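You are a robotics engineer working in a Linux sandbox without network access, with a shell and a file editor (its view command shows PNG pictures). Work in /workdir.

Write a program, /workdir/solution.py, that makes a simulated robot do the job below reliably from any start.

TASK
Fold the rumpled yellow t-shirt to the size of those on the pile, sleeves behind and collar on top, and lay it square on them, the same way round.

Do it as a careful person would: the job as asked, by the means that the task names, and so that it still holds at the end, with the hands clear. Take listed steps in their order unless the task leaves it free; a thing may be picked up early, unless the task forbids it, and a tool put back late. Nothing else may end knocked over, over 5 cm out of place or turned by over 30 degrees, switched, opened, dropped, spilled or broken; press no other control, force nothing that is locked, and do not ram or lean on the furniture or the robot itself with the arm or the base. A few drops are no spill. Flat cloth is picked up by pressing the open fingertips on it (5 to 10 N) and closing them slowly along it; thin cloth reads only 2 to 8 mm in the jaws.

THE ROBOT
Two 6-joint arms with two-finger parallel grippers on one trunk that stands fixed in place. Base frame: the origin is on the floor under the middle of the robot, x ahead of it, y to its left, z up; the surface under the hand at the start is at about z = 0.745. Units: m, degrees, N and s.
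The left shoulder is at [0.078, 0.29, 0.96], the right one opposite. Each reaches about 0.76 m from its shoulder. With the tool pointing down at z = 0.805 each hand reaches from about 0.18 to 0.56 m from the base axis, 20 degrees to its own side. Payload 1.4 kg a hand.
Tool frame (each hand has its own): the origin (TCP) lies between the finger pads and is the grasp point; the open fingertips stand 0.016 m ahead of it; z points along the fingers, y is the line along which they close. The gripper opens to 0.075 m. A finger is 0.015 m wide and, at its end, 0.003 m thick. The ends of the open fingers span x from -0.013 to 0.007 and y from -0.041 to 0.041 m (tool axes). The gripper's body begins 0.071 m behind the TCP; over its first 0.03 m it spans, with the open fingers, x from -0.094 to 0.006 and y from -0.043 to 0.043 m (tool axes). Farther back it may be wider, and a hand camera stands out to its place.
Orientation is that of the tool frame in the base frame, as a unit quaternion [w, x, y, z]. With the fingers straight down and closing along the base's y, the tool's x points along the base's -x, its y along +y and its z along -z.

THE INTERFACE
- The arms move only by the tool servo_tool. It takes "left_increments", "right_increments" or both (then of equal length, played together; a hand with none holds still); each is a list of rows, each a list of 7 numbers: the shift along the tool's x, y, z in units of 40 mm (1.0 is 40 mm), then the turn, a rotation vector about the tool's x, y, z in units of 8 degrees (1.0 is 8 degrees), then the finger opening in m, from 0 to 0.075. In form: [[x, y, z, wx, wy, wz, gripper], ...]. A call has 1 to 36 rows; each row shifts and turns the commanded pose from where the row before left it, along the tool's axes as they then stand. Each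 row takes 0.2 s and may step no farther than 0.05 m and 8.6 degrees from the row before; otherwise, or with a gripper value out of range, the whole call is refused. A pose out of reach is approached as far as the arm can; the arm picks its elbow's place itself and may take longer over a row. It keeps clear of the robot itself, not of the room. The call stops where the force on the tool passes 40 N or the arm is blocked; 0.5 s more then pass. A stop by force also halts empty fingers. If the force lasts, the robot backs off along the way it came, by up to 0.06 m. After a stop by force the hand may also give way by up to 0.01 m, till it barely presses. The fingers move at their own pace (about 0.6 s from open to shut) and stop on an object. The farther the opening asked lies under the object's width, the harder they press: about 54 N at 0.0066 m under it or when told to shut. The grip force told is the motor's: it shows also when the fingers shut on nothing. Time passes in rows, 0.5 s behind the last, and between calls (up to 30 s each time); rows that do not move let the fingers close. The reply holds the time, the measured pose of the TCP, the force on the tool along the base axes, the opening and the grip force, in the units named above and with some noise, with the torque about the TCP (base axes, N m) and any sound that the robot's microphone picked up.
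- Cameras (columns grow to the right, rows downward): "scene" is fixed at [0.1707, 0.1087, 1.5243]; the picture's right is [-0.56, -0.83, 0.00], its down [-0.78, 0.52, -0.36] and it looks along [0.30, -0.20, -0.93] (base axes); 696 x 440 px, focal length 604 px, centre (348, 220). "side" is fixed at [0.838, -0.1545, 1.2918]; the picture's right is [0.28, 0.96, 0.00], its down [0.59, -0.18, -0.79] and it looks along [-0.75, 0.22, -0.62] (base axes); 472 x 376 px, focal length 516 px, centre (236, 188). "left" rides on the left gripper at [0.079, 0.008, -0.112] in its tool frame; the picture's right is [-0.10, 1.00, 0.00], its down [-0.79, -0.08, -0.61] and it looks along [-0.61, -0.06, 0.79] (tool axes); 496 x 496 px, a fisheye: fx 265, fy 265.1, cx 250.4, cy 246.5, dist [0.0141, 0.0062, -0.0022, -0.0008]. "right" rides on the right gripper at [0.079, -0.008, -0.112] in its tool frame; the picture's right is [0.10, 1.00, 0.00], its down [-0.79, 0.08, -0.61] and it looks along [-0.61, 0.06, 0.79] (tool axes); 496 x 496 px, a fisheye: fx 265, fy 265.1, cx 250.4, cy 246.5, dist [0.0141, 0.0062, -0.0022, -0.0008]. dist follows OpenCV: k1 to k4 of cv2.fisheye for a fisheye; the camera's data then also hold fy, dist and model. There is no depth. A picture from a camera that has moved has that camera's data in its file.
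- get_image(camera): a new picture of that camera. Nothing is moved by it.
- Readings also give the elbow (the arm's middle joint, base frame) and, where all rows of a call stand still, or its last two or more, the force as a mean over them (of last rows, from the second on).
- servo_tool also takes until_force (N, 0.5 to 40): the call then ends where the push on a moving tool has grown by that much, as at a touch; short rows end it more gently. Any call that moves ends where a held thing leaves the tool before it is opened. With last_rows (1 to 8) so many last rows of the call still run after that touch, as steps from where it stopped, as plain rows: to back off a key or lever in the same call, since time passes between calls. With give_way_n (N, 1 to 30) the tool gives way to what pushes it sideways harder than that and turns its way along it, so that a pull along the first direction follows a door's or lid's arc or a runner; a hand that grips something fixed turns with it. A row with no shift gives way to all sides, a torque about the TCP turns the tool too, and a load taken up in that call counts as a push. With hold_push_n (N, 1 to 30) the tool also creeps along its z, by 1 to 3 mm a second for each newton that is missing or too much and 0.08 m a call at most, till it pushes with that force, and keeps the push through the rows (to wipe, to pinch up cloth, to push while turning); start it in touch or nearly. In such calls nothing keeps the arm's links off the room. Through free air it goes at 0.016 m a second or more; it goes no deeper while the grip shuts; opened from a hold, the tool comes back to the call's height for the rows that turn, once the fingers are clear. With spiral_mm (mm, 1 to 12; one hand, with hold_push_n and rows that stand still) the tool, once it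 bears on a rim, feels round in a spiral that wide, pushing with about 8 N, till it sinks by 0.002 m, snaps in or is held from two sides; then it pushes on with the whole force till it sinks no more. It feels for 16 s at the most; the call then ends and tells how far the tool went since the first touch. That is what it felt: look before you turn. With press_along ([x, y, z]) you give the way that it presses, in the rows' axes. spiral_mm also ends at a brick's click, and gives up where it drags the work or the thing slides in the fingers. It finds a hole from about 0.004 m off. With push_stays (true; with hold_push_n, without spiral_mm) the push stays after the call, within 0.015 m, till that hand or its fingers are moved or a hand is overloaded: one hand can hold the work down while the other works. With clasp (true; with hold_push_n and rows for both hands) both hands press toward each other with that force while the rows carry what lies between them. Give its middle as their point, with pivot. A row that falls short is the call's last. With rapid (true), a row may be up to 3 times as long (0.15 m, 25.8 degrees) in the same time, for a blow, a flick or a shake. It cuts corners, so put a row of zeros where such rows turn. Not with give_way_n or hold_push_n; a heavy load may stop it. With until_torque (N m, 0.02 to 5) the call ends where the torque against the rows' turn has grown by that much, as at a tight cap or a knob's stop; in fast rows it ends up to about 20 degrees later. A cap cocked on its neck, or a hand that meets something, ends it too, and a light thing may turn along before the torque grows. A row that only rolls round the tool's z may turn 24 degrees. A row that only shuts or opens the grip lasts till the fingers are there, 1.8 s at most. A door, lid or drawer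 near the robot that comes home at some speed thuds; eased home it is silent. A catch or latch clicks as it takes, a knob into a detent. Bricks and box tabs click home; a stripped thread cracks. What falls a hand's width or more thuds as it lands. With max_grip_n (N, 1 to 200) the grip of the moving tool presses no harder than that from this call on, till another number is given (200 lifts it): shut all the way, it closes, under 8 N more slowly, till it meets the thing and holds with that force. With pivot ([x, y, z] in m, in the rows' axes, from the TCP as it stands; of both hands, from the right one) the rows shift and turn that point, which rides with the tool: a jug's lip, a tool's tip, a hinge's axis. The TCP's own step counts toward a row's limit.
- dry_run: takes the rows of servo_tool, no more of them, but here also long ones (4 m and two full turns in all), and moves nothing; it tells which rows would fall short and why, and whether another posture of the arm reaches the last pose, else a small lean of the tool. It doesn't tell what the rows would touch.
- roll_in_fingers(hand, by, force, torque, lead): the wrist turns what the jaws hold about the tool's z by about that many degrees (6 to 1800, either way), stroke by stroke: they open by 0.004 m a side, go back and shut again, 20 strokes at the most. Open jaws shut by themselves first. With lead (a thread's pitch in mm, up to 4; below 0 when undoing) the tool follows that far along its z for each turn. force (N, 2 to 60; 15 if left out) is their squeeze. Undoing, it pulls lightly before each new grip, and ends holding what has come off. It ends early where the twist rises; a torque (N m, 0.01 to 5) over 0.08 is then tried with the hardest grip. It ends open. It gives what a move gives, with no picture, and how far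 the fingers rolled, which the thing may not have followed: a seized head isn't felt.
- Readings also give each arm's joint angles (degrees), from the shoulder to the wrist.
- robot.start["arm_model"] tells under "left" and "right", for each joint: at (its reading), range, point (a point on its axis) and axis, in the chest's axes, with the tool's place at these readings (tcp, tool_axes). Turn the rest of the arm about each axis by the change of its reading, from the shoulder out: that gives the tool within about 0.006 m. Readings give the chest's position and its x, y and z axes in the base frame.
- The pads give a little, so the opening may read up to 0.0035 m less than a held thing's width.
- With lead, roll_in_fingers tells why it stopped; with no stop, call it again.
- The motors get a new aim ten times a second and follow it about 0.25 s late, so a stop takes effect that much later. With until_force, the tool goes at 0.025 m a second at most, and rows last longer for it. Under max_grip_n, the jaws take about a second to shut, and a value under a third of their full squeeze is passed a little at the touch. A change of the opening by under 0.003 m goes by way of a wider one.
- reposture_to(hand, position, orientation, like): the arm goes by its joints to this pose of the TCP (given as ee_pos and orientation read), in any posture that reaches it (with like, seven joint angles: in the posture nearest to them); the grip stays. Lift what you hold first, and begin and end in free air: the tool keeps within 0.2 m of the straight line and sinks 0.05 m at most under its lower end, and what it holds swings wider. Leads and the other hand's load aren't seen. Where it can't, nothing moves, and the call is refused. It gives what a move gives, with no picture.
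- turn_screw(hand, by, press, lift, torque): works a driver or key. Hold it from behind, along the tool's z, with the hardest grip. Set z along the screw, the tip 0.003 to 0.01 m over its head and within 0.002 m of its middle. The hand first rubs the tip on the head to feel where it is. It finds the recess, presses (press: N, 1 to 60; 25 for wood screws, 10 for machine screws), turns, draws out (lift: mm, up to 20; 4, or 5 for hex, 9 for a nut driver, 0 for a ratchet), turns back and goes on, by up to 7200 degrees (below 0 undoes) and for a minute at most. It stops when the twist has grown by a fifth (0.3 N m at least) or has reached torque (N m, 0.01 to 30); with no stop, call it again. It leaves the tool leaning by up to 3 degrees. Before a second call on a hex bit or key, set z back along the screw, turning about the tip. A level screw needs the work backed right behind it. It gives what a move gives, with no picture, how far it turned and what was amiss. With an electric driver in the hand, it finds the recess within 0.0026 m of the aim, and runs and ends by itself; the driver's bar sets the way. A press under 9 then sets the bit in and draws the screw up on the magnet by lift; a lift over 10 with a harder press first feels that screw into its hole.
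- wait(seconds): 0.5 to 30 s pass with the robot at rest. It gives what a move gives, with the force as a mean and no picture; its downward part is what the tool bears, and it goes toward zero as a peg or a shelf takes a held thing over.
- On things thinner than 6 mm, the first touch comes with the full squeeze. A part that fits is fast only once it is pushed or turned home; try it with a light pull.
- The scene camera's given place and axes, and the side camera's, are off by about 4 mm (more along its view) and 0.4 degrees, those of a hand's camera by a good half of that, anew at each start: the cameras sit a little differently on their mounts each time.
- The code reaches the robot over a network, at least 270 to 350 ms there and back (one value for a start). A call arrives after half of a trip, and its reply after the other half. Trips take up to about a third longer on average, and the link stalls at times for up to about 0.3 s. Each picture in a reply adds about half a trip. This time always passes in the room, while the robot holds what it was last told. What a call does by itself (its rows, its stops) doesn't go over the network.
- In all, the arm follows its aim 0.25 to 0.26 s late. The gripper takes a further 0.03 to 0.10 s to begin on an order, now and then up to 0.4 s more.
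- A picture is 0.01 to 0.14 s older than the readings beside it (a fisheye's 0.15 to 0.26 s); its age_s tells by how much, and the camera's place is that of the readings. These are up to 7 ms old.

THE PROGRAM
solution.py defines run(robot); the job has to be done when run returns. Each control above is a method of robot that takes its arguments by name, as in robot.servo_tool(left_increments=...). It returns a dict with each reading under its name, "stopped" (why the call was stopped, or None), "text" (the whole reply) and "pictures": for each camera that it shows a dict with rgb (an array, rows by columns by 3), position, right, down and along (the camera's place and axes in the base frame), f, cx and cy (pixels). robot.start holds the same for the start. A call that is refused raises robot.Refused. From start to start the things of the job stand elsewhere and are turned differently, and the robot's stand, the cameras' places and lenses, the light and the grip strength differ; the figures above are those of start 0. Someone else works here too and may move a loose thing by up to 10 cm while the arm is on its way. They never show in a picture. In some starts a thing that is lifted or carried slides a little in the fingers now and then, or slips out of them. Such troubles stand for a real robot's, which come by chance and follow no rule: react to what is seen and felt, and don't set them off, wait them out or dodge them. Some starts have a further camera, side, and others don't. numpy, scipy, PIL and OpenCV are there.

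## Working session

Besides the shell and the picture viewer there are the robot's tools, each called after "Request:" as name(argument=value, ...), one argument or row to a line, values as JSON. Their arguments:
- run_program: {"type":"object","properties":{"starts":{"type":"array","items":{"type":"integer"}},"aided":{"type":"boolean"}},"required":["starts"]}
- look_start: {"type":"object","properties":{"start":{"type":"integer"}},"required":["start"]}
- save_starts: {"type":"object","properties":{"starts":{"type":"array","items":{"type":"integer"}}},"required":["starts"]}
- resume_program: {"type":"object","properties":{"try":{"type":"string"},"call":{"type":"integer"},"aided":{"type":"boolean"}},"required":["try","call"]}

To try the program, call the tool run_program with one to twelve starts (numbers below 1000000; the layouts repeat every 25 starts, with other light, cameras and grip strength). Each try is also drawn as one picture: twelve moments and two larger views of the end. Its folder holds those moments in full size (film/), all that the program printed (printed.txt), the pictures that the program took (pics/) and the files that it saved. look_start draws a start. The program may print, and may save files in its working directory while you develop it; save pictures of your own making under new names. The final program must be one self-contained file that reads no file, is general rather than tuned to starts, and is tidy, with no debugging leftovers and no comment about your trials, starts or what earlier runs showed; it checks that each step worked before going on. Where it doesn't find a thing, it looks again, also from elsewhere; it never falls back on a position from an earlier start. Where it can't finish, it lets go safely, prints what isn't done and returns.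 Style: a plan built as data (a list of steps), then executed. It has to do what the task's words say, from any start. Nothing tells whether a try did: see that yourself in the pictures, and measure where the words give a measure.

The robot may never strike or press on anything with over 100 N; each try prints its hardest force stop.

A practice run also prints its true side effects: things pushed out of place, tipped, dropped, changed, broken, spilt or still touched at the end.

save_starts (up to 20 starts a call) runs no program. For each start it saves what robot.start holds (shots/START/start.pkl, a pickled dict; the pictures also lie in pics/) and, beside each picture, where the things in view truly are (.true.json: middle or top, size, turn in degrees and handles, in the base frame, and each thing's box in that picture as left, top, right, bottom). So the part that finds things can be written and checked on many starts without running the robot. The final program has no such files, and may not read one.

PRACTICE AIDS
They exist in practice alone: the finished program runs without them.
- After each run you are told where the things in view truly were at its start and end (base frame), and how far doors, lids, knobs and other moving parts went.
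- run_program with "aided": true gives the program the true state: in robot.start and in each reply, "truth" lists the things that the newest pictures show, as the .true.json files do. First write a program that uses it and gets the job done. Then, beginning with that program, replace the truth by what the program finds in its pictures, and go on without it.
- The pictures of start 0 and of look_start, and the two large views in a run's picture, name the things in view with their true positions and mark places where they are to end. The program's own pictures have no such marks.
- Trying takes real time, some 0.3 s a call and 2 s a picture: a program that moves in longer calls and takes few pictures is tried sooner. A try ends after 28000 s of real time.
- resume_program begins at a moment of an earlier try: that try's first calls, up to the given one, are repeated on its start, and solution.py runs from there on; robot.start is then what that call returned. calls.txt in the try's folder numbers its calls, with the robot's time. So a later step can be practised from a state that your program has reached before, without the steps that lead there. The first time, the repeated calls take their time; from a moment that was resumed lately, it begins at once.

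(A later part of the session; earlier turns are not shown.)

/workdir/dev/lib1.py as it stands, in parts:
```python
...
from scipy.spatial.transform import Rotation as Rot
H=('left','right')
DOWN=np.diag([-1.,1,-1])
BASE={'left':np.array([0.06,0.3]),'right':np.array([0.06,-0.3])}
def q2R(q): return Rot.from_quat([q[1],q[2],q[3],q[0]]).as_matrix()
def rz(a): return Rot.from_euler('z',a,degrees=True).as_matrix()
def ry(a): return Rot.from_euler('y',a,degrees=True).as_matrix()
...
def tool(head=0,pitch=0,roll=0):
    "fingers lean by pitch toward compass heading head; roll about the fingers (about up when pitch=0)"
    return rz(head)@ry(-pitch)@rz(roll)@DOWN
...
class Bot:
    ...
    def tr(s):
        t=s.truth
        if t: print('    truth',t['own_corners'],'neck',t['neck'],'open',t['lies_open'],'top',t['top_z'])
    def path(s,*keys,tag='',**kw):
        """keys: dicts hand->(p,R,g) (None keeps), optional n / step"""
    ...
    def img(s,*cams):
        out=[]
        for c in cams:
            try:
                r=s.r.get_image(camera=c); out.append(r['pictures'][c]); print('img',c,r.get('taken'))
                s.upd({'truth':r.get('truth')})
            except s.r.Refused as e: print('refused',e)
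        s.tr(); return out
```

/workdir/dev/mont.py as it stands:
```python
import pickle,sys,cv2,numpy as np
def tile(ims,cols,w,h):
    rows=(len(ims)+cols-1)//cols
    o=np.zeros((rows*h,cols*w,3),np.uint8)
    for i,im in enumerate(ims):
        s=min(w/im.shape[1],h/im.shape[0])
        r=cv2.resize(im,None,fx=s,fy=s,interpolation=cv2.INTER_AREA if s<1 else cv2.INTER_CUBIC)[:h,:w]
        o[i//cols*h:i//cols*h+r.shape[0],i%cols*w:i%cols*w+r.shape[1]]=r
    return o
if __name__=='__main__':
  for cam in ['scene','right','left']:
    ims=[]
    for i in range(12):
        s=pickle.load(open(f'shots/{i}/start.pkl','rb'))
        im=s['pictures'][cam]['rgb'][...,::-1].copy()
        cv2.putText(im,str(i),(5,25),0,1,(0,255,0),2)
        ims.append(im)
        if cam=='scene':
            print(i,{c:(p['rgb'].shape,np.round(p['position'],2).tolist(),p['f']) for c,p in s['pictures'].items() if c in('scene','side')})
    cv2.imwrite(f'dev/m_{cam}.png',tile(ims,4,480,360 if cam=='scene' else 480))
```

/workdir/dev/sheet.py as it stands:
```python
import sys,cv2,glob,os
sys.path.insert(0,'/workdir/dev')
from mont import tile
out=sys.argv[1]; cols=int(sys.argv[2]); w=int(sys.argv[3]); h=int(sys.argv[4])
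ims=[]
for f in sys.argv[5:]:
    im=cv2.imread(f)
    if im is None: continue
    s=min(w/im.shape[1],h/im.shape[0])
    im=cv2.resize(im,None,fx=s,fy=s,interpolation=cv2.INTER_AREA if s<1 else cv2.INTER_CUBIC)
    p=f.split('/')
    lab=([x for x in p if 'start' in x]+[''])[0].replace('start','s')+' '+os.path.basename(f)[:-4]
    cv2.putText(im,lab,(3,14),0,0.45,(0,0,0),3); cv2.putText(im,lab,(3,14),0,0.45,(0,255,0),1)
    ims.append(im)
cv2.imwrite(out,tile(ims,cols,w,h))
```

Request:
run_program(
  starts=[0,1,6,7],
  aided=true,
)

```text
start 0: the program ran to its end; ended at 35 s after 15 calls; force stops 0; side effects: none; picture: runs/004_start0/film.png
truly, at the start (base frame, m): small yellow t-shirt middle [0.385, 0.145, 0.779], its own corners (two of the hem, then the upper outer ends) [[0.317, 0.145, 0.747], [0.374, 0.146, 0.746], [0.415, 0.051, 0.746], [0.327, 0.227, 0.751]], the middle of its top edge [0.477, 0.139, 0.746], 21% lying open; folded red t-shirt middle [0.363, -0.279, 0.776], turned -106.0 degrees; folded blue t-shirt middle [0.361, -0.275, 0.755], turned -109.0 degrees
truly, at the end (base frame, m): small yellow t-shirt middle [0.415, 0.307, 0.76], its own corners (two of the hem, then the upper outer ends) [[0.416, 0.332, 0.746], [0.471, 0.243, 0.747], [0.529, 0.369, 0.746], [0.265, 0.334, 0.762]], the middle of its top edge [0.421, 0.262, 0.756], 34% lying open; folded red t-shirt middle [0.363, -0.279, 0.776], turned -106.0 degrees; folded blue t-shirt middle [0.361, -0.275, 0.755], turned -109.0 degrees
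0.3299, 0.2262, 0.778] F [-0.2, 0.0, 2.4] w 0.05 0.0 [9.2, 24.9, 0.0, 124.6, 29.9, 90.2, 44.2]
    right [0.3302, -0.1493, 0.9037] F [0.3, 0.2, 1.1] w 0.05 0.1 [27.8, 19.0, 0.0, 99.7, 60.6, 90.2, 10.3]
[102s t=11.3] pinch n=11 {'left': [0.33, 0.226, 0.778]} stop=None
    left [0.3334, 0.219, 0.7645] F [-1.5, -0.7, 8.2] w 0.0078 13.9 [9.1, 27.4, 0.0, 125.3, 25.7, 87.9, 44.3]
[120s t=13.2] approach n=7 {'left': [0.333, 0.269, 0.794], 'right': [0.415, 0.051, 0.775]} stop=None
    left [0.3251, 0.2425, 0.7808] F [0.5, -0.6, -2.4] w 0.007 10.0 [5.6, 24.3, 0.0, 125.1, 31.1, 89.1, 40.9]
    right [0.4237, 0.0463, 0.8654] F [-7.6, -6.0, -2.0] w 0.05 0.0 [41.5, 69.1, 0.0, 22.2, 81.8, 89.9, 23.7]
    txt ['right hand out of reach, approached as far as the arm can: row 5 (row 5: joint 4 at its end (1 is at the shoulder); short by 0.023 m and 0.0 degrees)']
[148s t=16.2] pinch n=11 {'right': [0.424, 0.046, 0.865]} stop=None
    right [0.4035, 0.0292, 0.8327] F [3.4, 3.0, -0.2] w 0.0 41.1 [41.6, 68.8, 0.0, 31.1, 80.6, 89.9, 23.8]
img left 
img right 
    truth [[0.317, 0.146, 0.747], [0.374, 0.146, 0.746], [0.425, 0.061, 0.746], [0.325, 0.244, 0.76]] neck [0.47, 0.166, 0.747] open 0.22 top 0.856
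[190s t=20.2] lift n=11 {'left': [0.5, 0.31, 1.2], 'right': [0.5, -0.07, 1.2]} stop=None
    left [0.4973, 0.3041, 1.2023] F [-5.4, -0.7, -7.7] w 0.007 8.9 [-0.5, 4.9, 0.0, 65.3, 50.4, 90.0, -0.7]
    right [0.4944, -0.0673, 1.2066] F [-4.3, -2.9, -5.3] w 0.0 40.6 [36.5, 28.2, 0.0, 31.4, 65.0, 120.6, 20.8]
img side 
img left 
    truth [[0.493, 0.366, 0.919], [0.532, 0.241, 0.789], [0.556, 0.351, 0.827], [0.515, 0.305, 1.185]] neck [0.569, 0.25, 1.029] open 0.12 top 1.218
[266s t=30.8] lay n=16 {'left': [0.25, 0.31, 0.8], 'right': [0.25, -0.07, 0.8]} stop=None
    left [0.2606, 0.3136, 0.8002] F [0.3, 0.3, 0.8] w 0.05 0.0 [-3.3, 9.0, 0.0, 140.0, 29.5, 89.9, -3.2]
    right [0.2528, -0.0806, 0.8028] F [-0.1, -0.4, 0.2] w 0.05 0.1 [43.2, 23.9, 0.0, 118.6, 37.7, 90.8, 43.4]
[272s t=32.9] away n=6 {'left': [0.25, 0.38, 1.0], 'right': [0.25, -0.2, 1.0]} stop=None
    left [0.2472, 0.3812, 0.9953] F [2.1, 1.5, -0.2] w 0.05 0.0 [-21.5, -13.5, 0.0, 112.0, 73.1, 86.8, -21.6]
    right [0.2479, -0.1973, 0.9932] F [-2.4, -0.7, -3.0] w 0.05 0.0 [26.5, -11.4, 0.0, 110.9, 72.5, 94.0, 26.2]
img scene 
img left 
img right 
    truth [[0.416, 0.332, 0.746], [0.471, 0.243, 0.747], [0.529, 0.369, 0.746], [0.265, 0.334, 0.762]] neck [0.421, 0.262, 0.756] open 0.34 top 0.796
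wall 1797986342.887335

start 1: the program ran to its end; ended at 25 s after 15 calls; force stops 0; side effects: none; picture: runs/004_start1/film.png
truly, at the start (base frame, m): small yellow t-shirt middle [0.386, 0.139, 0.779], its own corners (two of the hem, then the upper outer ends) [[0.377, 0.102, 0.747], [0.364, 0.159, 0.747], [0.374, 0.238, 0.746], [0.441, 0.103, 0.746]], the middle of its top edge [0.38, 0.17, 0.803], 19% lying open; folded red t-shirt middle [0.408, -0.277, 0.776], turned -73.0 degrees; folded blue t-shirt middle [0.406, -0.27, 0.755], turned -75.0 degrees
truly, at the end (base frame, m): small yellow t-shirt middle [0.457, 0.32, 0.769], its own corners (two of the hem, then the upper outer ends) [[0.473, 0.318, 0.746], [0.495, 0.362, 0.749], [0.268, 0.324, 0.763], [0.561, 0.287, 0.747]], the middle of its top edge [0.457, 0.399, 0.776], 26% lying open; folded red t-shirt middle [0.408, -0.277, 0.776], turned -73.0 degrees; folded blue t-shirt middle [0.406, -0.27, 0.755], turned -75.0 degrees
0.7807] F [-0.1, -1.6, 2.7] w 0.0496 0.1 [9.3, 33.5, 0.0, 109.1, 36.4, 90.4, 16.3]
    right [0.3309, -0.1504, 0.9025] F [0.8, 0.0, 0.7] w 0.0499 0.0 [32.2, 18.5, 0.0, 100.6, 60.3, 89.9, -24.3]
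[39s t=6.5] pinch n=11 {'left': [0.378, 0.237, 0.781]} stop=None
    left [0.3774, 0.2345, 0.7626] F [-2.9, -0.3, 7.6] w 0.0032 35.2 [9.2, 36.2, 0.0, 109.9, 33.1, 89.5, 16.3]
[62s t=8.3] approach n=9 {'left': [0.377, 0.284, 0.793], 'right': [0.441, 0.103, 0.775]} stop=None
    left [0.3741, 0.2478, 0.7683] F [0.1, -1.2, -1.5] w 0.0032 36.1 [7.1, 35.4, 0.0, 109.9, 35.0, 89.3, 14.3]
    right [0.4165, 0.0348, 0.8724] F [-6.7, -6.4, -1.5] w 0.0499 0.1 [44.3, 67.8, 0.0, 23.2, 84.0, 89.8, -12.9]
    txt ['right hand out of reach, approached as far as the arm can: row 5 (row 5: joint 4 at its end (1 is at the shoulder); short by 0.011 m and 0.0 degrees)']
[98s t=11.6] pinch n=11 {'right': [0.416, 0.035, 0.872]} stop=None
    right [0.4027, 0.0221, 0.8483] F [-3.6, -3.6, -0.9] w 0.0 39.7 [44.4, 65.9, 0.0, 33.1, 80.8, 89.9, -12.7]
img left 
img right 
    truth [[0.377, 0.102, 0.747], [0.364, 0.159, 0.747], [0.366, 0.25, 0.75], [0.441, 0.103, 0.746]] neck [0.378, 0.199, 0.784] open 0.2 top 0.842
[141s t=16.1] lift n=13 {'left': [0.5, 0.31, 1.2], 'right': [0.5, -0.07, 1.2]} stop=None
    left [0.4966, 0.3063, 1.2] F [1.8, -0.7, 1.2] w 0.003 35.3 [-1.0, 4.2, 0.0, 66.9, 49.3, 89.3, -1.0]
    right [0.4969, -0.068, 1.1999] F [-6.4, -2.9, -6.8] w 0.0 39.8 [36.3, 28.3, 0.0, 32.7, 64.4, 120.7, 20.1]
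img side 
img left 
    truth [[0.481, 0.316, 0.747], [0.539, 0.367, 0.843], [0.512, 0.306, 1.167], [0.563, 0.286, 0.751]] neck [0.548, 0.372, 0.971] open 0.12 top 1.186
[184s t=21.5] lay n=16 {'left': [0.25, 0.31, 0.8], 'right': [0.25, -0.07, 0.8]} stop=None
    left [0.2583, 0.3135, 0.8044] F [-1.8, -0.7, 1.0] w 0.0499 0.1 [-3.2, 8.4, 0.0, 139.6, 31.2, 89.9, -3.5]
    right [0.2573, -0.0731, 0.8059] F [-1.0, 0.1, 1.6] w 0.0499 0.1 [43.6, 24.4, 0.0, 116.9, 38.3, 90.7, 43.9]
[187s t=23.5] away n=6 {'left': [0.25, 0.38, 1.0], 'right': [0.25, -0.2, 1.0]} stop=None
    left [0.2497, 0.3779, 0.9943] F [-0.9, -0.5, -4.2] w 0.0499 0.0 [-20.3, -13.4, 0.0, 112.2, 72.7, 87.3, -20.0]
    right [0.2481, -0.1972, 0.993] F [0.8, 1.5, -0.2] w 0.0499 0.0 [26.5, -11.3, 0.0, 110.9, 72.5, 93.9, 26.2]
img scene 
img left 
img right 
    truth [[0.473, 0.318, 0.746], [0.495, 0.362, 0.749], [0.268, 0.324, 0.763], [0.561, 0.287, 0.747]] neck [0.457, 0.399, 0.776] open 0.26 top 0.816
wall 1797986255.4477067

start 6: the program ran to its end; ended at 25 s after 15 calls; force stops 0; side effects: none; picture: runs/004_start6/film.png
truly, at the start (base frame, m): small yellow t-shirt middle [0.375, 0.135, 0.779], its own corners (two of the hem, then the upper outer ends) [[0.443, 0.134, 0.747], [0.387, 0.134, 0.746], [0.345, 0.229, 0.746], [0.433, 0.053, 0.751]], the middle of its top edge [0.283, 0.14, 0.746], 21% lying open; folded red t-shirt middle [0.405, -0.286, 0.776], turned -84.0 degrees; folded blue t-shirt middle [0.405, -0.28, 0.755], turned -87.0 degrees
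truly, at the end (base frame, m): small yellow t-shirt middle [0.458, 0.306, 0.769], its own corners (two of the hem, then the upper outer ends) [[0.467, 0.227, 0.747], [0.523, 0.334, 0.768], [0.276, 0.303, 0.757], [0.507, 0.34, 0.746]], the middle of its top edge [0.486, 0.238, 0.782], 26% lying open; folded red t-shirt middle [0.405, -0.286, 0.776], turned -84.0 degrees; folded blue t-shirt middle [0.405, -0.28, 0.755], turned -87.0 degrees
3464, 0.2285, 0.779] F [-1.0, 0.1, 3.0] w 0.05 0.1 [10.0, 28.4, 0.0, 118.4, 32.4, 89.9, 27.4]
    right [0.3317, -0.1484, 0.9051] F [-0.6, 0.5, 1.2] w 0.0502 0.0 [29.9, 19.4, 0.0, 98.9, 61.0, 89.9, -5.4]
[59s t=6.9] pinch n=11 {'left': [0.346, 0.228, 0.779]} stop=None
    left [0.3499, 0.2233, 0.7629] F [-2.1, 1.1, 8.9] w 0.0025 49.2 [10.0, 31.3, 0.0, 118.6, 28.6, 88.4, 27.7]
[82s t=8.9] approach n=8 {'left': [0.35, 0.273, 0.793], 'right': [0.433, 0.053, 0.775]} stop=None
    left [0.3441, 0.2416, 0.7717] F [1.1, -1.8, -2.1] w 0.0025 49.4 [7.5, 29.8, 0.0, 118.7, 31.9, 89.2, 25.3]
    right [0.4138, 0.016, 0.8582] F [4.7, 3.7, 0.0] w 0.0502 0.0 [41.1, 69.7, 0.0, 23.3, 86.4, 89.7, 5.7]
    txt ['right hand out of reach, approached as far as the arm can: row 5 (row 5: joint 4 at its end (1 is at the shoulder); short by 0.005 m and 0.0 degrees)']
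[105s t=12.0] pinch n=11 {'right': [0.414, 0.016, 0.858]} stop=None
    right [0.4112, 0.0129, 0.8364] F [6.1, 4.8, -0.6] w 0.0 39.4 [41.2, 67.6, 0.0, 32.6, 80.2, 90.0, 5.9]
img left 
img right 
    truth [[0.444, 0.136, 0.746], [0.387, 0.143, 0.746], [0.353, 0.242, 0.752], [0.433, 0.053, 0.751]] neck [0.279, 0.14, 0.747] open 0.23 top 0.85
[144s t=16.0] lift n=11 {'left': [0.5, 0.31, 1.2], 'right': [0.5, -0.07, 1.2]} stop=None
    left [0.4932, 0.3088, 1.2008] F [-5.0, -1.8, -5.5] w 0.0024 49.1 [-1.1, 3.5, 0.0, 67.4, 49.4, 90.0, -0.7]
    right [0.4992, -0.0678, 1.2086] F [-5.1, -2.5, -5.4] w 0.0 40.6 [36.0, 31.4, 0.0, 25.2, 67.8, 120.1, 20.1]
img side 
img left 
    truth [[0.48, 0.233, 0.747], [0.478, 0.354, 0.884], [0.515, 0.313, 1.205], [0.52, 0.329, 0.755]] neck [0.467, 0.261, 0.967] open 0.11 top 1.214
[185s t=21.4] lay n=16 {'left': [0.25, 0.31, 0.8], 'right': [0.25, -0.07, 0.8]} stop=None
    left [0.2661, 0.3124, 0.803] F [1.5, -1.5, 0.9] w 0.0504 0.0 [-2.8, 9.6, 0.0, 138.4, 30.6, 89.8, -3.5]
    right [0.2482, -0.0758, 0.8008] F [1.0, 0.4, 0.4] w 0.05 0.0 [44.3, 24.0, 0.0, 119.0, 37.0, 90.5, 44.5]
[189s t=23.5] away n=6 {'left': [0.25, 0.38, 1.0], 'right': [0.25, -0.2, 1.0]} stop=None
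    left [0.2461, 0.3798, 0.9977] F [-1.4, -2.2, -4.3] w 0.0504 0.1 [-21.1, -13.8, 0.0, 111.8, 73.7, 87.1, -21.1]
    right [0.2499, -0.1946, 0.9946] F [-0.9, 0.8, -2.5] w 0.05 0.1 [27.1, -10.5, 0.0, 109.9, 72.9, 94.3, 27.0]
img scene 
img left 
img right 
    truth [[0.467, 0.227, 0.747], [0.523, 0.334, 0.768], [0.276, 0.303, 0.757], [0.507, 0.34, 0.746]] neck [0.486, 0.238, 0.782] open 0.26 top 0.814
wall 1797986259.3277333

start 7: the program ran to its end; ended at 29 s after 15 calls; force stops 0; side effects: none; picture: runs/004_start7/film.png
truly, at the start (base frame, m): small yellow t-shirt middle [0.374, 0.14, 0.779], its own corners (two of the hem, then the upper outer ends) [[0.383, 0.177, 0.747], [0.396, 0.12, 0.747], [0.386, 0.041, 0.746], [0.319, 0.177, 0.746]], the middle of its top edge [0.38, 0.109, 0.803], 19% lying open; folded red t-shirt middle [0.399, -0.279, 0.776], turned -104.0 degrees; folded blue t-shirt middle [0.398, -0.277, 0.755], turned -107.0 degrees
truly, at the end (base frame, m): small yellow t-shirt middle [0.342, 0.301, 0.768], its own corners (two of the hem, then the upper outer ends) [[0.5, 0.349, 0.747], [0.477, 0.32, 0.747], [0.409, 0.294, 0.749], [0.273, 0.375, 0.749]], the middle of its top edge [0.315, 0.275, 0.747], 26% lying open; folded red t-shirt middle [0.399, -0.279, 0.776], turned -104.0 degrees; folded blue t-shirt middle [0.398, -0.277, 0.755], turned -107.0 degrees
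        ],
       [ 0.        ,  0.        , -1.        ]]))}
[10s t=2.8] approach n=9 {'left': [0.319, 0.177, 0.775], 'right': [0.33, -0.15, 0.9]} stop=None
    left [0.3223, 0.1746, 0.7812] F [-1.4, 0.3, 4.0] w 0.05 0.0 [17.3, 22.6, 0.0, 127.4, 28.9, 90.0, 73.1]
    right [0.33, -0.1513, 0.899] F [2.8, 1.4, 0.2] w 0.05 0.1 [26.0, 19.8, 0.0, 99.9, 60.9, 89.7, 19.1]
[68s t=6.4] pinch n=11 {'left': [0.322, 0.175, 0.781]} stop=None
    left [0.3285, 0.1673, 0.774] F [-1.9, -0.3, 6.9] w 0.005 37.8 [17.4, 24.1, 0.0, 127.8, 25.3, 88.6, 73.6]
[99s t=8.6] approach n=7 {'left': [0.328, 0.217, 0.804], 'right': [0.386, 0.041, 0.775]} stop=None
    left [0.3216, 0.2184, 0.7924] F [3.1, -1.9, -1.1] w 0.005 37.1 [8.5, 19.4, 0.0, 128.8, 31.4, 89.1, 64.7]
    right [0.3922, 0.045, 0.7819] F [2.0, 0.5, 2.4] w 0.05 0.1 [42.8, 66.2, 0.0, 47.7, 65.2, 89.5, 35.6]
[131s t=11.8] pinch n=11 {'right': [0.392, 0.045, 0.782]} stop=None
    right [0.3921, 0.0462, 0.7623] F [-3.7, -3.2, 1.7] w 0.0 44.3 [42.8, 67.9, 0.0, 48.9, 62.3, 89.3, 36.0]
img left 
img right 
    truth [[0.378, 0.206, 0.747], [0.387, 0.142, 0.747], [0.358, 0.062, 0.751], [0.312, 0.228, 0.748]] neck [0.357, 0.152, 0.788] open 0.2 top 0.828
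[183s t=16.0] lift n=13 {'left': [0.5, 0.31, 1.2], 'right': [0.5, -0.07, 1.2]} stop=None
    left [0.4981, 0.308, 1.198] F [-4.5, -0.9, -6.6] w 0.0047 35.6 [-0.9, 5.0, 0.0, 65.9, 50.2, 90.1, -0.8]
    right [0.4992, -0.0617, 1.1967] F [-4.8, -3.7, -6.8] w 0.0 44.3 [36.9, 30.7, 0.0, 29.3, 65.9, 121.2, 20.2]
img side 
img left 
    truth [[0.588, 0.336, 0.973], [0.567, 0.318, 0.95], [0.526, 0.312, 0.968], [0.512, 0.357, 1.14]] neck [0.494, 0.253, 1.097] open 0.13 top 1.226
[258s t=26.1] lay n=16 {'left': [0.25, 0.31, 0.8], 'right': [0.25, -0.07, 0.8]} stop=None
    left [0.2611, 0.3137, 0.801] F [1.0, -0.4, 1.2] w 0.0497 0.0 [-3.2, 9.0, 0.0, 139.7, 29.9, 90.0, -3.8]
    right [0.2526, -0.0755, 0.7977] F [0.3, -1.0, 0.7] w 0.05 0.0 [43.8, 25.5, 0.0, 117.7, 37.3, 90.6, 43.9]
[271s t=28.1] away n=6 {'left': [0.25, 0.38, 1.0], 'right': [0.25, -0.2, 1.0]} stop=None
    left [0.2471, 0.3781, 0.9949] F [-1.3, -1.9, -3.9] w 0.0497 0.0 [-20.6, -13.6, 0.0, 112.2, 73.2, 87.2, -20.3]
    right [0.2457, -0.1995, 0.9943] F [-2.6, 0.2, -3.4] w 0.05 0.0 [26.5, -12.0, 0.0, 111.1, 72.9, 94.3, 26.5]
img scene 
img left 
img right 
    truth [[0.5, 0.349, 0.747], [0.477, 0.32, 0.747], [0.409, 0.294, 0.749], [0.273, 0.375, 0.749]] neck [0.315, 0.275, 0.747] open 0.26 top 0.82
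wall 1797986340.2294354
```

```bash
cd /workdir; ls runs; for d in runs/00[3-9]*; do echo == $d; cut -c1-250 $d/printed.txt; done
```

```text
002_start0
004_start0
004_start1
004_start6
004_start7
== runs/004_start0
wall 1797986064.8165853
    truth [[0.317, 0.145, 0.747], [0.374, 0.146, 0.746], [0.415, 0.051, 0.746], [0.327, 0.227, 0.751]] neck [0.477, 0.139, 0.746] open 0.21 top 0.865
every row is in reach
{'left': (array([0.327, 0.227, 0.   ]), array([[-0.81641564, -0.57746472,  0.        ],
       [-0.57746472,  0.81641564,  0.        ],
       [ 0.        ,  0.        , -1.        ]])), 'right': (array([0.415, 0.051, 0.   ]), array([[-0.95265921, -0.30404017,  0.        ],
       [-0.30404017,  0.95265921,  0.        ],
       [ 0.        ,  0.        , -1.        ]]))}
[5s t=2.5] approach n=7 {'left': [0.327, 0.227, 0.775], 'right': [0.33, -0.15, 0.9]} stop=None
    left [0.3299, 0.2262, 0.778] F [-0.2, 0.0, 2.4] w 0.05 0.0 [9.2, 24.9, 0.0, 124.6, 29.9, 90.2, 44.2]
    right [0.3302, -0.1493, 0.9037] F [0.3, 0.2, 1.1] w 0.05 0.1 [27.8, 19.0, 0.0, 99.7, 60.6, 90.2, 10.3]
[102s t=11.3] pinch n=11 {'left': [0.33, 0.226, 0.778]} stop=None
    left [0.3334, 0.219, 0.7645] F [-1.5, -0.7, 8.2] w 0.0078 13.9 [9.1, 27.4, 0.0, 125.3, 25.7, 87.9, 44.3]
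[120s t=13.2] approach n=7 {'left': [0.333, 0.269, 0.794], 'right': [0.415, 0.051, 0.775]} stop=None
    left [0.3251, 0.2425, 0.7808] F [0.5, -0.6, -2.4] w 0.007 10.0 [5.6, 24.3, 0.0, 125.1, 31.1, 89.1, 40.9]
    right [0.4237, 0.0463, 0.8654] F [-7.6, -6.0, -2.0] w 0.05 0.0 [41.5, 69.1, 0.0, 22.2, 81.8, 89.9, 23.7]
    txt ['right hand out of reach, approached as far as the arm can: row 5 (row 5: joint 4 at its end (1 is at the shoulder); short by 0.023 m and 0.0 degrees)']
[148s t=16.2] pinch n=11 {'right': [0.424, 0.046, 0.865]} stop=None
    right [0.4035, 0.0292, 0.8327] F [3.4, 3.0, -0.2] w 0.0 41.1 [41.6, 68.8, 0.0, 31.1, 80.6, 89.9, 23.8]
img left 
img right 
    truth [[0.317, 0.146, 0.747], [0.374, 0.146, 0.746], [0.425, 0.061, 0.746], [0.325, 0.244, 0.76]] neck [0.47, 0.166, 0.747] open 0.22 top 0.856
[190s t=20.2] lift n=11 {'left': [0.5, 0.31, 1.2], 'right': [0.5, -0.07, 1.2]} stop=None
    left [0.4973, 0.3041, 1.2023] F [-5.4, -0.7, -7.7] w 0.007 8.9 [-0.5, 4.9, 0.0, 65.3, 50.4, 90.0, -0.7]
    right [0.4944, -0.0673, 1.2066] F [-4.3, -2.9, -5.3] w 0.0 40.6 [36.5, 28.2, 0.0, 31.4, 65.0, 120.6, 20.8]
img side 
img left 
    truth [[0.493, 0.366, 0.919], [0.532, 0.241, 0.789], [0.556, 0.351, 0.827], [0.515, 0.305, 1.185]] neck [0.569, 0.25, 1.029] open 0.12 top 1.218
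[266s t=30.8] lay n=16 {'left': [0.25, 0.31, 0.8], 'right': [0.25, -0.07, 0.8]} stop=None
    left [0.2606, 0.3136, 0.8002] F [0.3, 0.3, 0.8] w 0.05 0.0 [-3.3, 9.0, 0.0, 140.0, 29.5, 89.9, -3.2]
    right [0.2528, -0.0806, 0.8028] F [-0.1, -0.4, 0.2] w 0.05 0.1 [43.2, 23.9, 0.0, 118.6, 37.7, 90.8, 43.4]
[272s t=32.9] away n=6 {'left': [0.25, 0.38, 1.0], 'right': [0.25, -0.2, 1.0]} stop=None
    left [0.2472, 0.3812, 0.9953] F [2.1, 1.5, -0.2] w 0.05 0.0 [-21.5, -13.5, 0.0, 112.0, 73.1, 86.8, -21.6]
    right [0.2479, -0.1973, 0.9932] F [-2.4, -0.7, -3.0] w 0.05 0.0 [26.5, -11.4, 0.0, 110.9, 72.5, 94.0, 26.2]
img scene 
img left 
img right 
    truth [[0.416, 0.332, 0.746], [0.471, 0.243, 0.747], [0.529, 0.369, 0.746], [0.265, 0.334, 0.762]] neck [0.421, 0.262, 0.756] open 0.34 top 0.796
wall 1797986342.887335
== runs/004_start1
wall 1797986062.0604618
    truth [[0.377, 0.102, 0.747], [0.364, 0.159, 0.747], [0.374, 0.238, 0.746], [0.441, 0.103, 0.746]] neck [0.38, 0.17, 0.803] open 0.19 top 0.859
every row is in reach
{'left': (array([0.374, 0.238, 0.   ]), array([[-0.99273378, -0.12033137,  0.        ],
       [-0.12033137,  0.99273378,  0.        ],
       [ 0.        ,  0.        , -1.        ]])), 'right': (array([0.441, 0.103, 0.   ]), array([[-0.54765917, -0.83670152,  0.        ],
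       [-0.83670152,  0.54765917,  0.        ],
       [ 0.        ,  0.        , -1.        ]]))}
[5s t=2.8] approach n=9 {'left': [0.374, 0.238, 0.775], 'right': [0.33, -0.15, 0.9]} stop=None
    left [0.378, 0.2369, 0.7807] F [-0.1, -1.6, 2.7] w 0.0496 0.1 [9.3, 33.5, 0.0, 109.1, 36.4, 90.4, 16.3]
    right [0.3309, -0.1504, 0.9025] F [0.8, 0.0, 0.7] w 0.0499 0.0 [32.2, 18.5, 0.0, 100.6, 60.3, 89.9, -24.3]
[39s t=6.5] pinch n=11 {'left': [0.378, 0.237, 0.781]} stop=None
    left [0.3774, 0.2345, 0.7626] F [-2.9, -0.3, 7.6] w 0.0032 35.2 [9.2, 36.2, 0.0, 109.9, 33.1, 89.5, 16.3]
[62s t=8.3] approach n=9 {'left': [0.377, 0.284, 0.793], 'right': [0.441, 0.103, 0.775]} stop=None
    left [0.3741, 0.2478, 0.7683] F [0.1, -1.2, -1.5] w 0.0032 36.1 [7.1, 35.4, 0.0, 109.9, 35.0, 89.3, 14.3]
    right [0.4165, 0.0348, 0.8724] F [-6.7, -6.4, -1.5] w 0.0499 0.1 [44.3, 67.8, 0.0, 23.2, 84.0, 89.8, -12.9]
    txt ['right hand out of reach, approached as far as the arm can: row 5 (row 5: joint 4 at its end (1 is at the shoulder); short by 0.011 m and 0.0 degrees)']
[98s t=11.6] pinch n=11 {'right': [0.416, 0.035, 0.872]} stop=None
    right [0.4027, 0.0221, 0.8483] F [-3.6, -3.6, -0.9] w 0.0 39.7 [44.4, 65.9, 0.0, 33.1, 80.8, 89.9, -12.7]
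img left 
img right 
    truth [[0.377, 0.102, 0.747], [0.364, 0.159, 0.747], [0.366, 0.25, 0.75], [0.441, 0.103, 0.746]] neck [0.378, 0.199, 0.784] open 0.2 top 0.842
[141s t=16.1] lift n=13 {'left': [0.5, 0.31, 1.2], 'right': [0.5, -0.07, 1.2]} stop=None
    left [0.4966, 0.3063, 1.2] F [1.8, -0.7, 1.2] w 0.003 35.3 [-1.0, 4.2, 0.0, 66.9, 49.3, 89.3, -1.0]
    right [0.4969, -0.068, 1.1999] F [-6.4, -2.9, -6.8] w 0.0 39.8 [36.3, 28.3, 0.0, 32.7, 64.4, 120.7, 20.1]
img side 
img left 
    truth [[0.481, 0.316, 0.747], [0.539, 0.367, 0.843], [0.512, 0.306, 1.167], [0.563, 0.286, 0.751]] neck [0.548, 0.372, 0.971] open 0.12 top 1.186
[184s t=21.5] lay n=16 {'left': [0.25, 0.31, 0.8], 'right': [0.25, -0.07, 0.8]} stop=None
    left [0.2583, 0.3135, 0.8044] F [-1.8, -0.7, 1.0] w 0.0499 0.1 [-3.2, 8.4, 0.0, 139.6, 31.2, 89.9, -3.5]
    right [0.2573, -0.0731, 0.8059] F [-1.0, 0.1, 1.6] w 0.0499 0.1 [43.6, 24.4, 0.0, 116.9, 38.3, 90.7, 43.9]
[187s t=23.5] away n=6 {'left': [0.25, 0.38, 1.0], 'right': [0.25, -0.2, 1.0]} stop=None
    left [0.2497, 0.3779, 0.9943] F [-0.9, -0.5, -4.2] w 0.0499 0.0 [-20.3, -13.4, 0.0, 112.2, 72.7, 87.3, -20.0]
    right [0.2481, -0.1972, 0.993] F [0.8, 1.5, -0.2] w 0.0499 0.0 [26.5, -11.3, 0.0, 110.9, 72.5, 93.9, 26.2]
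img scene 
img left 
img right 
    truth [[0.473, 0.318, 0.746], [0.495, 0.362, 0.749], [0.268, 0.324, 0.763], [0.561, 0.287, 0.747]] neck [0.457, 0.399, 0.776] open 0.26 top 0.816
wall 1797986255.4477067
== runs/004_start6
wall 1797986065.1169581
    truth [[0.443, 0.134, 0.747], [0.387, 0.134, 0.746], [0.345, 0.229, 0.746], [0.433, 0.053, 0.751]] neck [0.283, 0.14, 0.746] open 0.21 top 0.865
every row is in reach
{'left': (array([0.345, 0.229, 0.   ]), array([[-0.95265921, -0.30404017,  0.        ],
       [-0.30404017,  0.95265921,  0.        ],
       [ 0.        ,  0.        , -1.        ]])), 'right': (array([0.433, 0.053, 0.   ]), array([[-0.81641564, -0.57746472,  0.        ],
       [-0.57746472,  0.81641564,  0.        ],
       [ 0.        ,  0.        , -1.        ]]))}
[6s t=2.5] approach n=7 {'left': [0.345, 0.229, 0.775], 'right': [0.33, -0.15, 0.9]} stop=None
    left [0.3464, 0.2285, 0.779] F [-1.0, 0.1, 3.0] w 0.05 0.1 [10.0, 28.4, 0.0, 118.4, 32.4, 89.9, 27.4]
    right [0.3317, -0.1484, 0.9051] F [-0.6, 0.5, 1.2] w 0.0502 0.0 [29.9, 19.4, 0.0, 98.9, 61.0, 89.9, -5.4]
[59s t=6.9] pinch n=11 {'left': [0.346, 0.228, 0.779]} stop=None
    left [0.3499, 0.2233, 0.7629] F [-2.1, 1.1, 8.9] w 0.0025 49.2 [10.0, 31.3, 0.0, 118.6, 28.6, 88.4, 27.7]
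[82s t=8.9] approach n=8 {'left': [0.35, 0.273, 0.793], 'right': [0.433, 0.053, 0.775]} stop=None
    left [0.3441, 0.2416, 0.7717] F [1.1, -1.8, -2.1] w 0.0025 49.4 [7.5, 29.8, 0.0, 118.7, 31.9, 89.2, 25.3]
    right [0.4138, 0.016, 0.8582] F [4.7, 3.7, 0.0] w 0.0502 0.0 [41.1, 69.7, 0.0, 23.3, 86.4, 89.7, 5.7]
    txt ['right hand out of reach, approached as far as the arm can: row 5 (row 5: joint 4 at its end (1 is at the shoulder); short by 0.005 m and 0.0 degrees)']
[105s t=12.0] pinch n=11 {'right': [0.414, 0.016, 0.858]} stop=None
    right [0.4112, 0.0129, 0.8364] F [6.1, 4.8, -0.6] w 0.0 39.4 [41.2, 67.6, 0.0, 32.6, 80.2, 90.0, 5.9]
img left 
img right 
    truth [[0.444, 0.136, 0.746], [0.387, 0.143, 0.746], [0.353, 0.242, 0.752], [0.433, 0.053, 0.751]] neck [0.279, 0.14, 0.747] open 0.23 top 0.85
[144s t=16.0] lift n=11 {'left': [0.5, 0.31, 1.2], 'right': [0.5, -0.07, 1.2]} stop=None
    left [0.4932, 0.3088, 1.2008] F [-5.0, -1.8, -5.5] w 0.0024 49.1 [-1.1, 3.5, 0.0, 67.4, 49.4, 90.0, -0.7]
    right [0.4992, -0.0678, 1.2086] F [-5.1, -2.5, -5.4] w 0.0 40.6 [36.0, 31.4, 0.0, 25.2, 67.8, 120.1, 20.1]
img side 
img left 
    truth [[0.48, 0.233, 0.747], [0.478, 0.354, 0.884], [0.515, 0.313, 1.205], [0.52, 0.329, 0.755]] neck [0.467, 0.261, 0.967] open 0.11 top 1.214
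[185s t=21.4] lay n=16 {'left': [0.25, 0.31, 0.8], 'right': [0.25, -0.07, 0.8]} stop=None
    left [0.2661, 0.3124, 0.803] F [1.5, -1.5, 0.9] w 0.0504 0.0 [-2.8, 9.6, 0.0, 138.4, 30.6, 89.8, -3.5]
    right [0.2482, -0.0758, 0.8008] F [1.0, 0.4, 0.4] w 0.05 0.0 [44.3, 24.0, 0.0, 119.0, 37.0, 90.5, 44.5]
[189s t=23.5] away n=6 {'left': [0.25, 0.38, 1.0], 'right': [0.25, -0.2, 1.0]} stop=None
    left [0.2461, 0.3798, 0.9977] F [-1.4, -2.2, -4.3] w 0.0504 0.1 [-21.1, -13.8, 0.0, 111.8, 73.7, 87.1, -21.1]
    right [0.2499, -0.1946, 0.9946] F [-0.9, 0.8, -2.5] w 0.05 0.1 [27.1, -10.5, 0.0, 109.9, 72.9, 94.3, 27.0]
img scene 
img left 
img right 
    truth [[0.467, 0.227, 0.747], [0.523, 0.334, 0.768], [0.276, 0.303, 0.757], [0.507, 0.34, 0.746]] neck [0.486, 0.238, 0.782] open 0.26 top 0.814
wall 1797986259.3277333
== runs/004_start7
wall 1797986063.62376
    truth [[0.383, 0.177, 0.747], [0.396, 0.12, 0.747], [0.386, 0.041, 0.746], [0.319, 0.177, 0.746]] neck [0.38, 0.109, 0.803] open 0.19 top 0.859
every row is in reach
{'left': (array([0.319, 0.177, 0.   ]), array([[-0.55817669, -0.82972211,  0.        ],
       [-0.82972211,  0.55817669,  0.        ],
       [ 0.        ,  0.        , -1.        ]])), 'right': (array([0.386, 0.041, 0.   ]), array([[-0.99273378, -0.12033137,  0.        ],
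       [-0.12033137,  0.99273378,  0.        ],
       [ 0.        ,  0.        , -1.        ]]))}
[10s t=2.8] approach n=9 {'left': [0.319, 0.177, 0.775], 'right': [0.33, -0.15, 0.9]} stop=None
    left [0.3223, 0.1746, 0.7812] F [-1.4, 0.3, 4.0] w 0.05 0.0 [17.3, 22.6, 0.0, 127.4, 28.9, 90.0, 73.1]
    right [0.33, -0.1513, 0.899] F [2.8, 1.4, 0.2] w 0.05 0.1 [26.0, 19.8, 0.0, 99.9, 60.9, 89.7, 19.1]
[68s t=6.4] pinch n=11 {'left': [0.322, 0.175, 0.781]} stop=None
    left [0.3285, 0.1673, 0.774] F [-1.9, -0.3, 6.9] w 0.005 37.8 [17.4, 24.1, 0.0, 127.8, 25.3, 88.6, 73.6]
[99s t=8.6] approach n=7 {'left': [0.328, 0.217, 0.804], 'right': [0.386, 0.041, 0.775]} stop=None
    left [0.3216, 0.2184, 0.7924] F [3.1, -1.9, -1.1] w 0.005 37.1 [8.5, 19.4, 0.0, 128.8, 31.4, 89.1, 64.7]
    right [0.3922, 0.045, 0.7819] F [2.0, 0.5, 2.4] w 0.05 0.1 [42.8, 66.2, 0.0, 47.7, 65.2, 89.5, 35.6]
[131s t=11.8] pinch n=11 {'right': [0.392, 0.045, 0.782]} stop=None
    right [0.3921, 0.0462, 0.7623] F [-3.7, -3.2, 1.7] w 0.0 44.3 [42.8, 67.9, 0.0, 48.9, 62.3, 89.3, 36.0]
img left 
img right 
    truth [[0.378, 0.206, 0.747], [0.387, 0.142, 0.747], [0.358, 0.062, 0.751], [0.312, 0.228, 0.748]] neck [0.357, 0.152, 0.788] open 0.2 top 0.828
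[183s t=16.0] lift n=13 {'left': [0.5, 0.31, 1.2], 'right': [0.5, -0.07, 1.2]} stop=None
    left [0.4981, 0.308, 1.198] F [-4.5, -0.9, -6.6] w 0.0047 35.6 [-0.9, 5.0, 0.0, 65.9, 50.2, 90.1, -0.8]
    right [0.4992, -0.0617, 1.1967] F [-4.8, -3.7, -6.8] w 0.0 44.3 [36.9, 30.7, 0.0, 29.3, 65.9, 121.2, 20.2]
img side 
img left 
    truth [[0.588, 0.336, 0.973], [0.567, 0.318, 0.95], [0.526, 0.312, 0.968], [0.512, 0.357, 1.14]] neck [0.494, 0.253, 1.097] open 0.13 top 1.226
[258s t=26.1] lay n=16 {'left': [0.25, 0.31, 0.8], 'right': [0.25, -0.07, 0.8]} stop=None
    left [0.2611, 0.3137, 0.801] F [1.0, -0.4, 1.2] w 0.0497 0.0 [-3.2, 9.0, 0.0, 139.7, 29.9, 90.0, -3.8]
    right [0.2526, -0.0755, 0.7977] F [0.3, -1.0, 0.7] w 0.05 0.0 [43.8, 25.5, 0.0, 117.7, 37.3, 90.6, 43.9]
[271s t=28.1] away n=6 {'left': [0.25, 0.38, 1.0], 'right': [0.25, -0.2, 1.0]} stop=None
    left [0.2471, 0.3781, 0.9949] F [-1.3, -1.9, -3.9] w 0.0497 0.0 [-20.6, -13.6, 0.0, 112.2, 73.2, 87.2, -20.3]
    right [0.2457, -0.1995, 0.9943] F [-2.6, 0.2, -3.4] w 0.05 0.0 [26.5, -12.0, 0.0, 111.1, 72.9, 94.3, 26.5]
img scene 
img left 
img right 
    truth [[0.5, 0.349, 0.747], [0.477, 0.32, 0.747], [0.409, 0.294, 0.749], [0.273, 0.375, 0.749]] neck [0.315, 0.275, 0.747] open 0.26 top 0.82
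wall 1797986340.2294354
```

```bash
cd /workdir; ls runs/004_start1/pics | grep png | tr '\n' ' '; python3 dev/sheet.py dev/s.png 4 480 420 $(for s in 0 1 6 7; do ls runs/004_start$s/pics/*.png | grep -v 000_ | sed -n '1p;3p;5p;6p'; done)
```

```text
000_left.png 000_right.png 000_scene.png 000_side.png 008_left.png 009_right.png 011_side.png 012_left.png 017_scene.png 018_left.png 019_right.png 
```

View /workdir/dev/s.png

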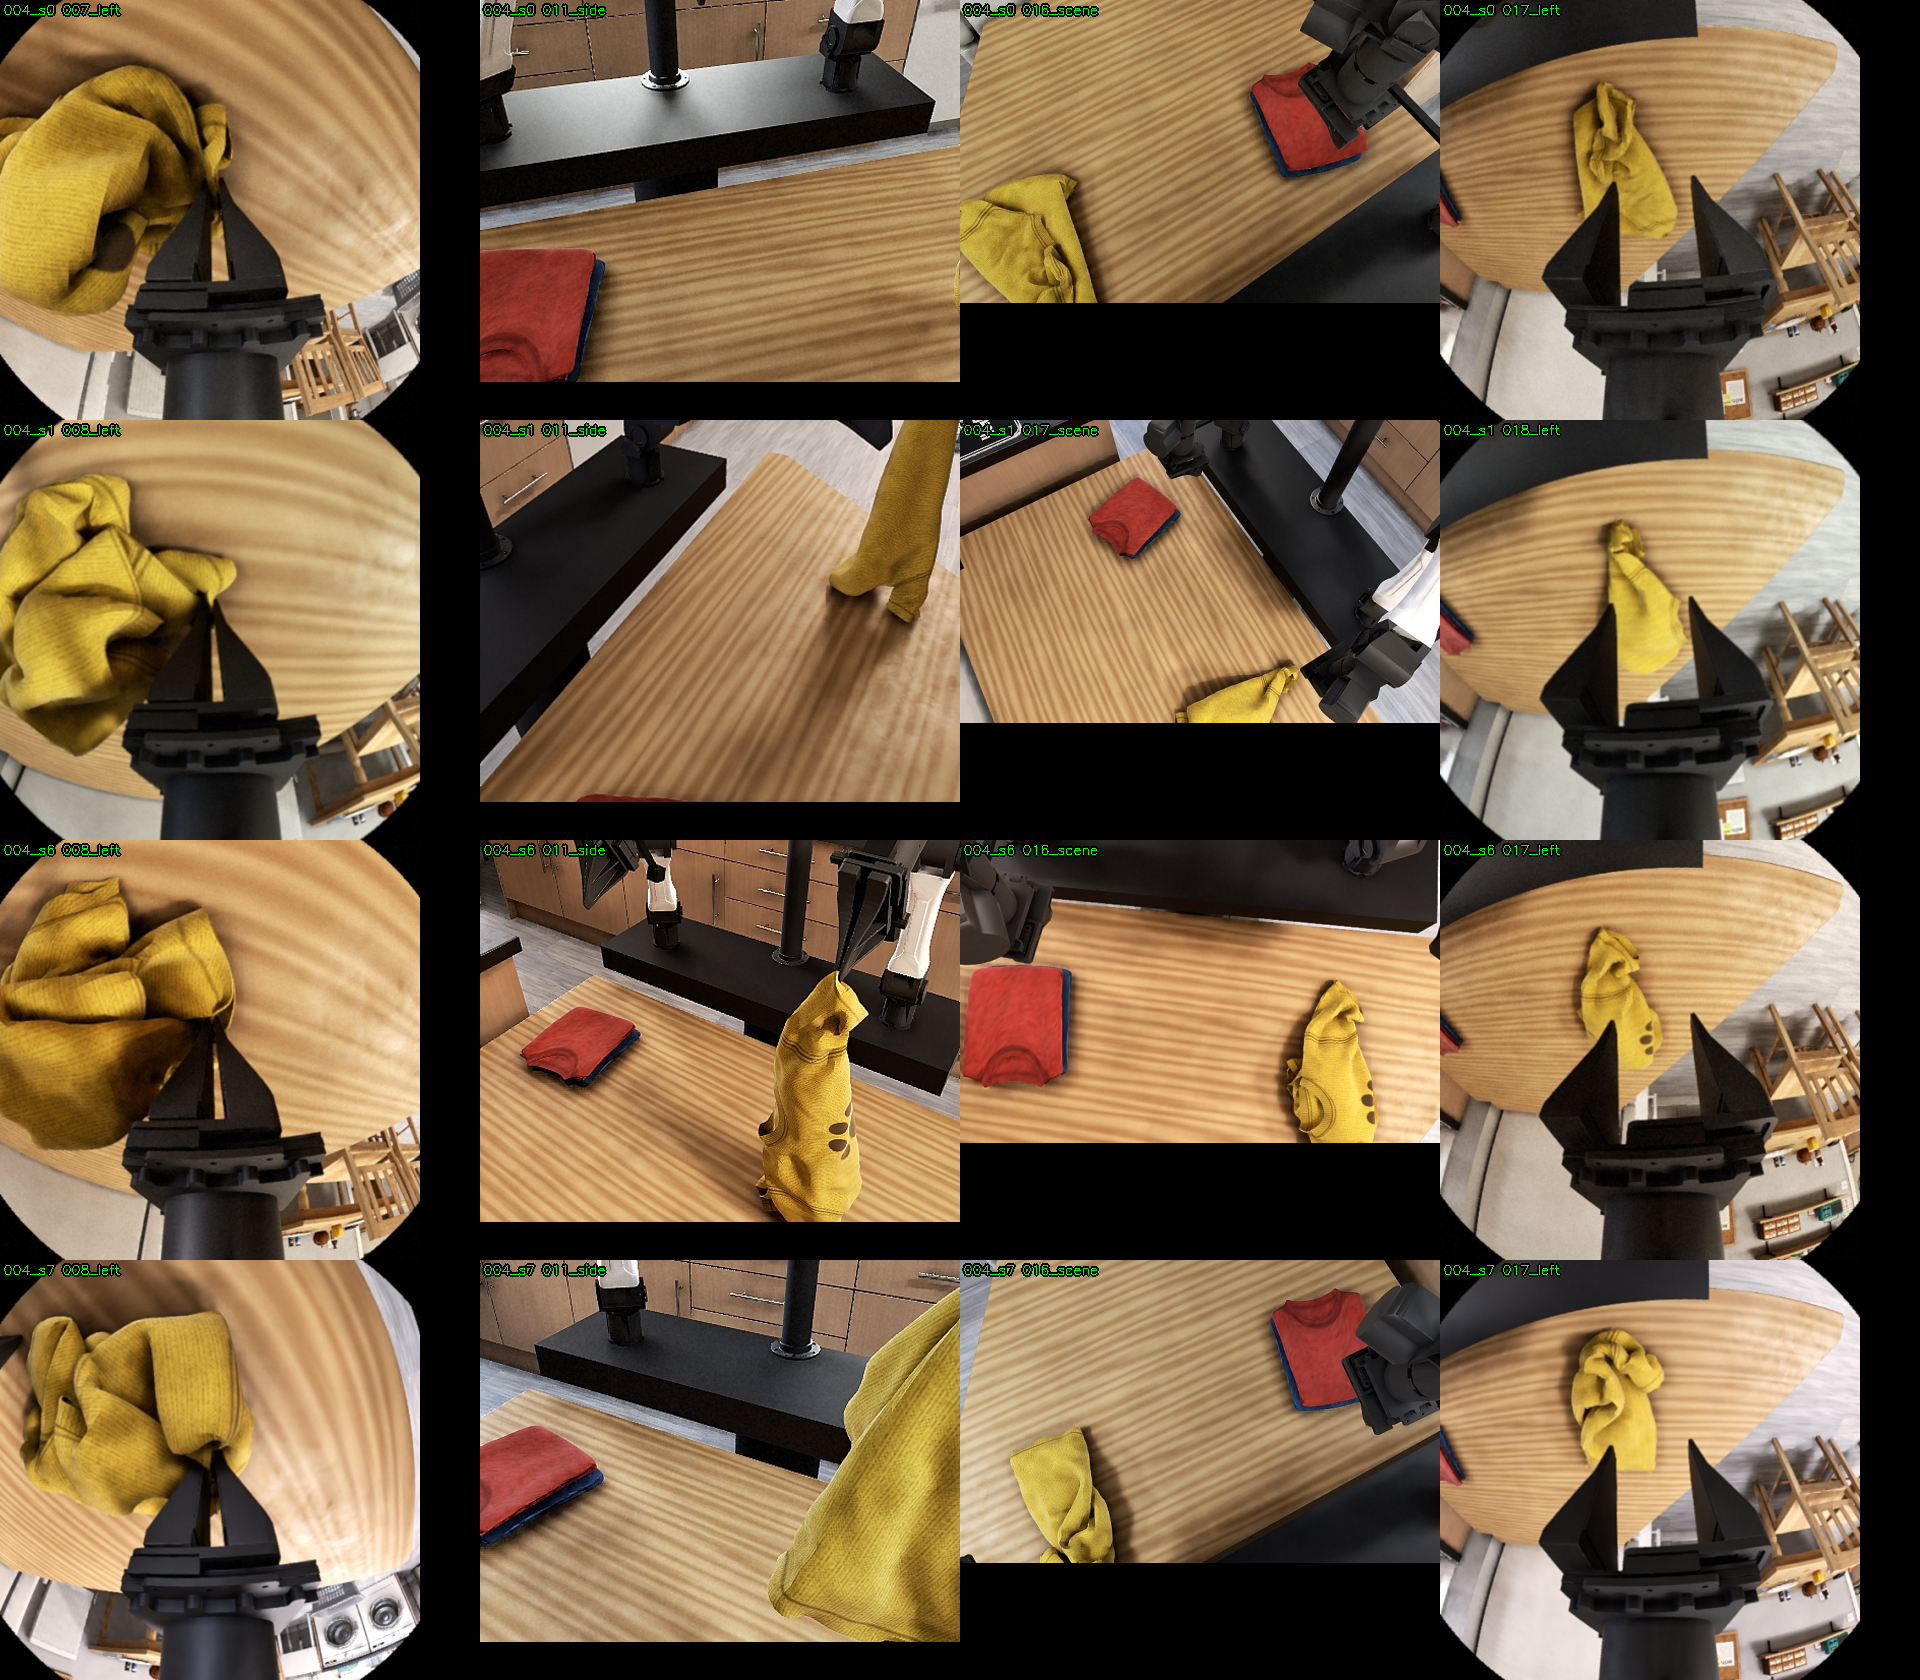

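```bash
cd /workdir; python3 - <<'E'
s=open('dev/lib1.py').read()
s=s.replace("H=('left','right')\n","H=('left','right')\nimport builtins\ndef print(*a):\n    with open('log.txt','a') as f: builtins.print(*a,file=f)\n",1)
s=s.replace("out.append(r['pictures'][c]); print('img',c,r.get('taken'))","out.append(r['pictures'][c]); s.n+=1; print('img',s.n,c); pickle.dump(({k:v for k,v in s.last.items() if k!='pictures'},c,r['pictures'][c]),open(f'i{s.n:03d}.pkl','wb'))")
open('dev/lib1.py','w').write(s)
E
cat > solution.py <<'E'
import sys,os
sys.path.insert(0,'/workdir/dev')
from lib1 import *
def run(robot):
    print('wall',time.time())
    b=Bot(robot); b.tr()
    b.path({'left':([0.17,0.50,1.02],tool(30,10),0.075),'right':([0.17,-0.50,1.02],tool(-30,10),0.075)},tag='park')
    b.img('scene','side')
    L=[([0.25,0.38,1.10],tool(-45,25)),([0.25,0.2,1.10],tool(-10,25)),([0.35,0.30,0.95],tool(0,0)),([0.35,0.30,0.95],tool(0,0,-70)),([0.35,0.30,0.85],tool(0,0,-70)),([0.55,0.25,0.85],tool(0,20)),([0.55,0.0,0.85],tool(-30,30)),([0.25,-0.05,0.90],tool(-45,0)),([0.25,-0.05,0.90],tool(0,0)),([0.25,0.38,1.10],tool(-45,25))]
    R=[([0.25,-0.25,1.10],tool(45,25)),([0.25,-0.3,1.10],tool(0,25)),([0.35,-0.10,0.95],tool(0,0)),([0.35,-0.10,0.95],tool(0,0,70)),([0.35,-0.10,0.85],tool(0,0,70)),([0.55,-0.25,0.87],tool(0,20)),([0.45,-0.3,0.92],tool(0,0)),([0.3,-0.35,0.90],tool(0,0)),([0.3,-0.35,1.0],tool(0,10)),([0.25,-0.25,1.10],tool(45,25))]
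    for l,r in zip(L,R):
        b.path({'left':l,'right':r},{'n':1},tag='cal')
        b.img('left','right')
    c=np.array(b.truth['own_corners']); p=c[np.argmax(c[:,1])]
    b.path({'left':([p[0],p[1],0.86],tool(0),0.06),'right':([0.25,-0.35,1.05],tool(45,20))},{'left':([p[0],p[1],0.77],)},tag='approach')
    b.path({'left':(),'n':2},{'left':(None,None,0),'n':5},hold_push_n=6,tag='pinch')
    b.path({'left':([p[0],p[1],0.95],)},{'left':([0.40,0.0,1.33],tool(-41,80))},{'n':3},tag='lift')
    b.img('right')
    b.path({'left':([0.40,0.0,1.22],tool(-41,65))},{'left':([0.40,0.2,1.0],tool(-20,30))},{'left':([0.40,0.38,0.9],tool(0,10))},{'right':([0.30,-0.12,0.95],tool(45,10))},tag='drag')
    b.img('right','scene')
    print('wall',time.time())
E
```

```text
(no output)
```

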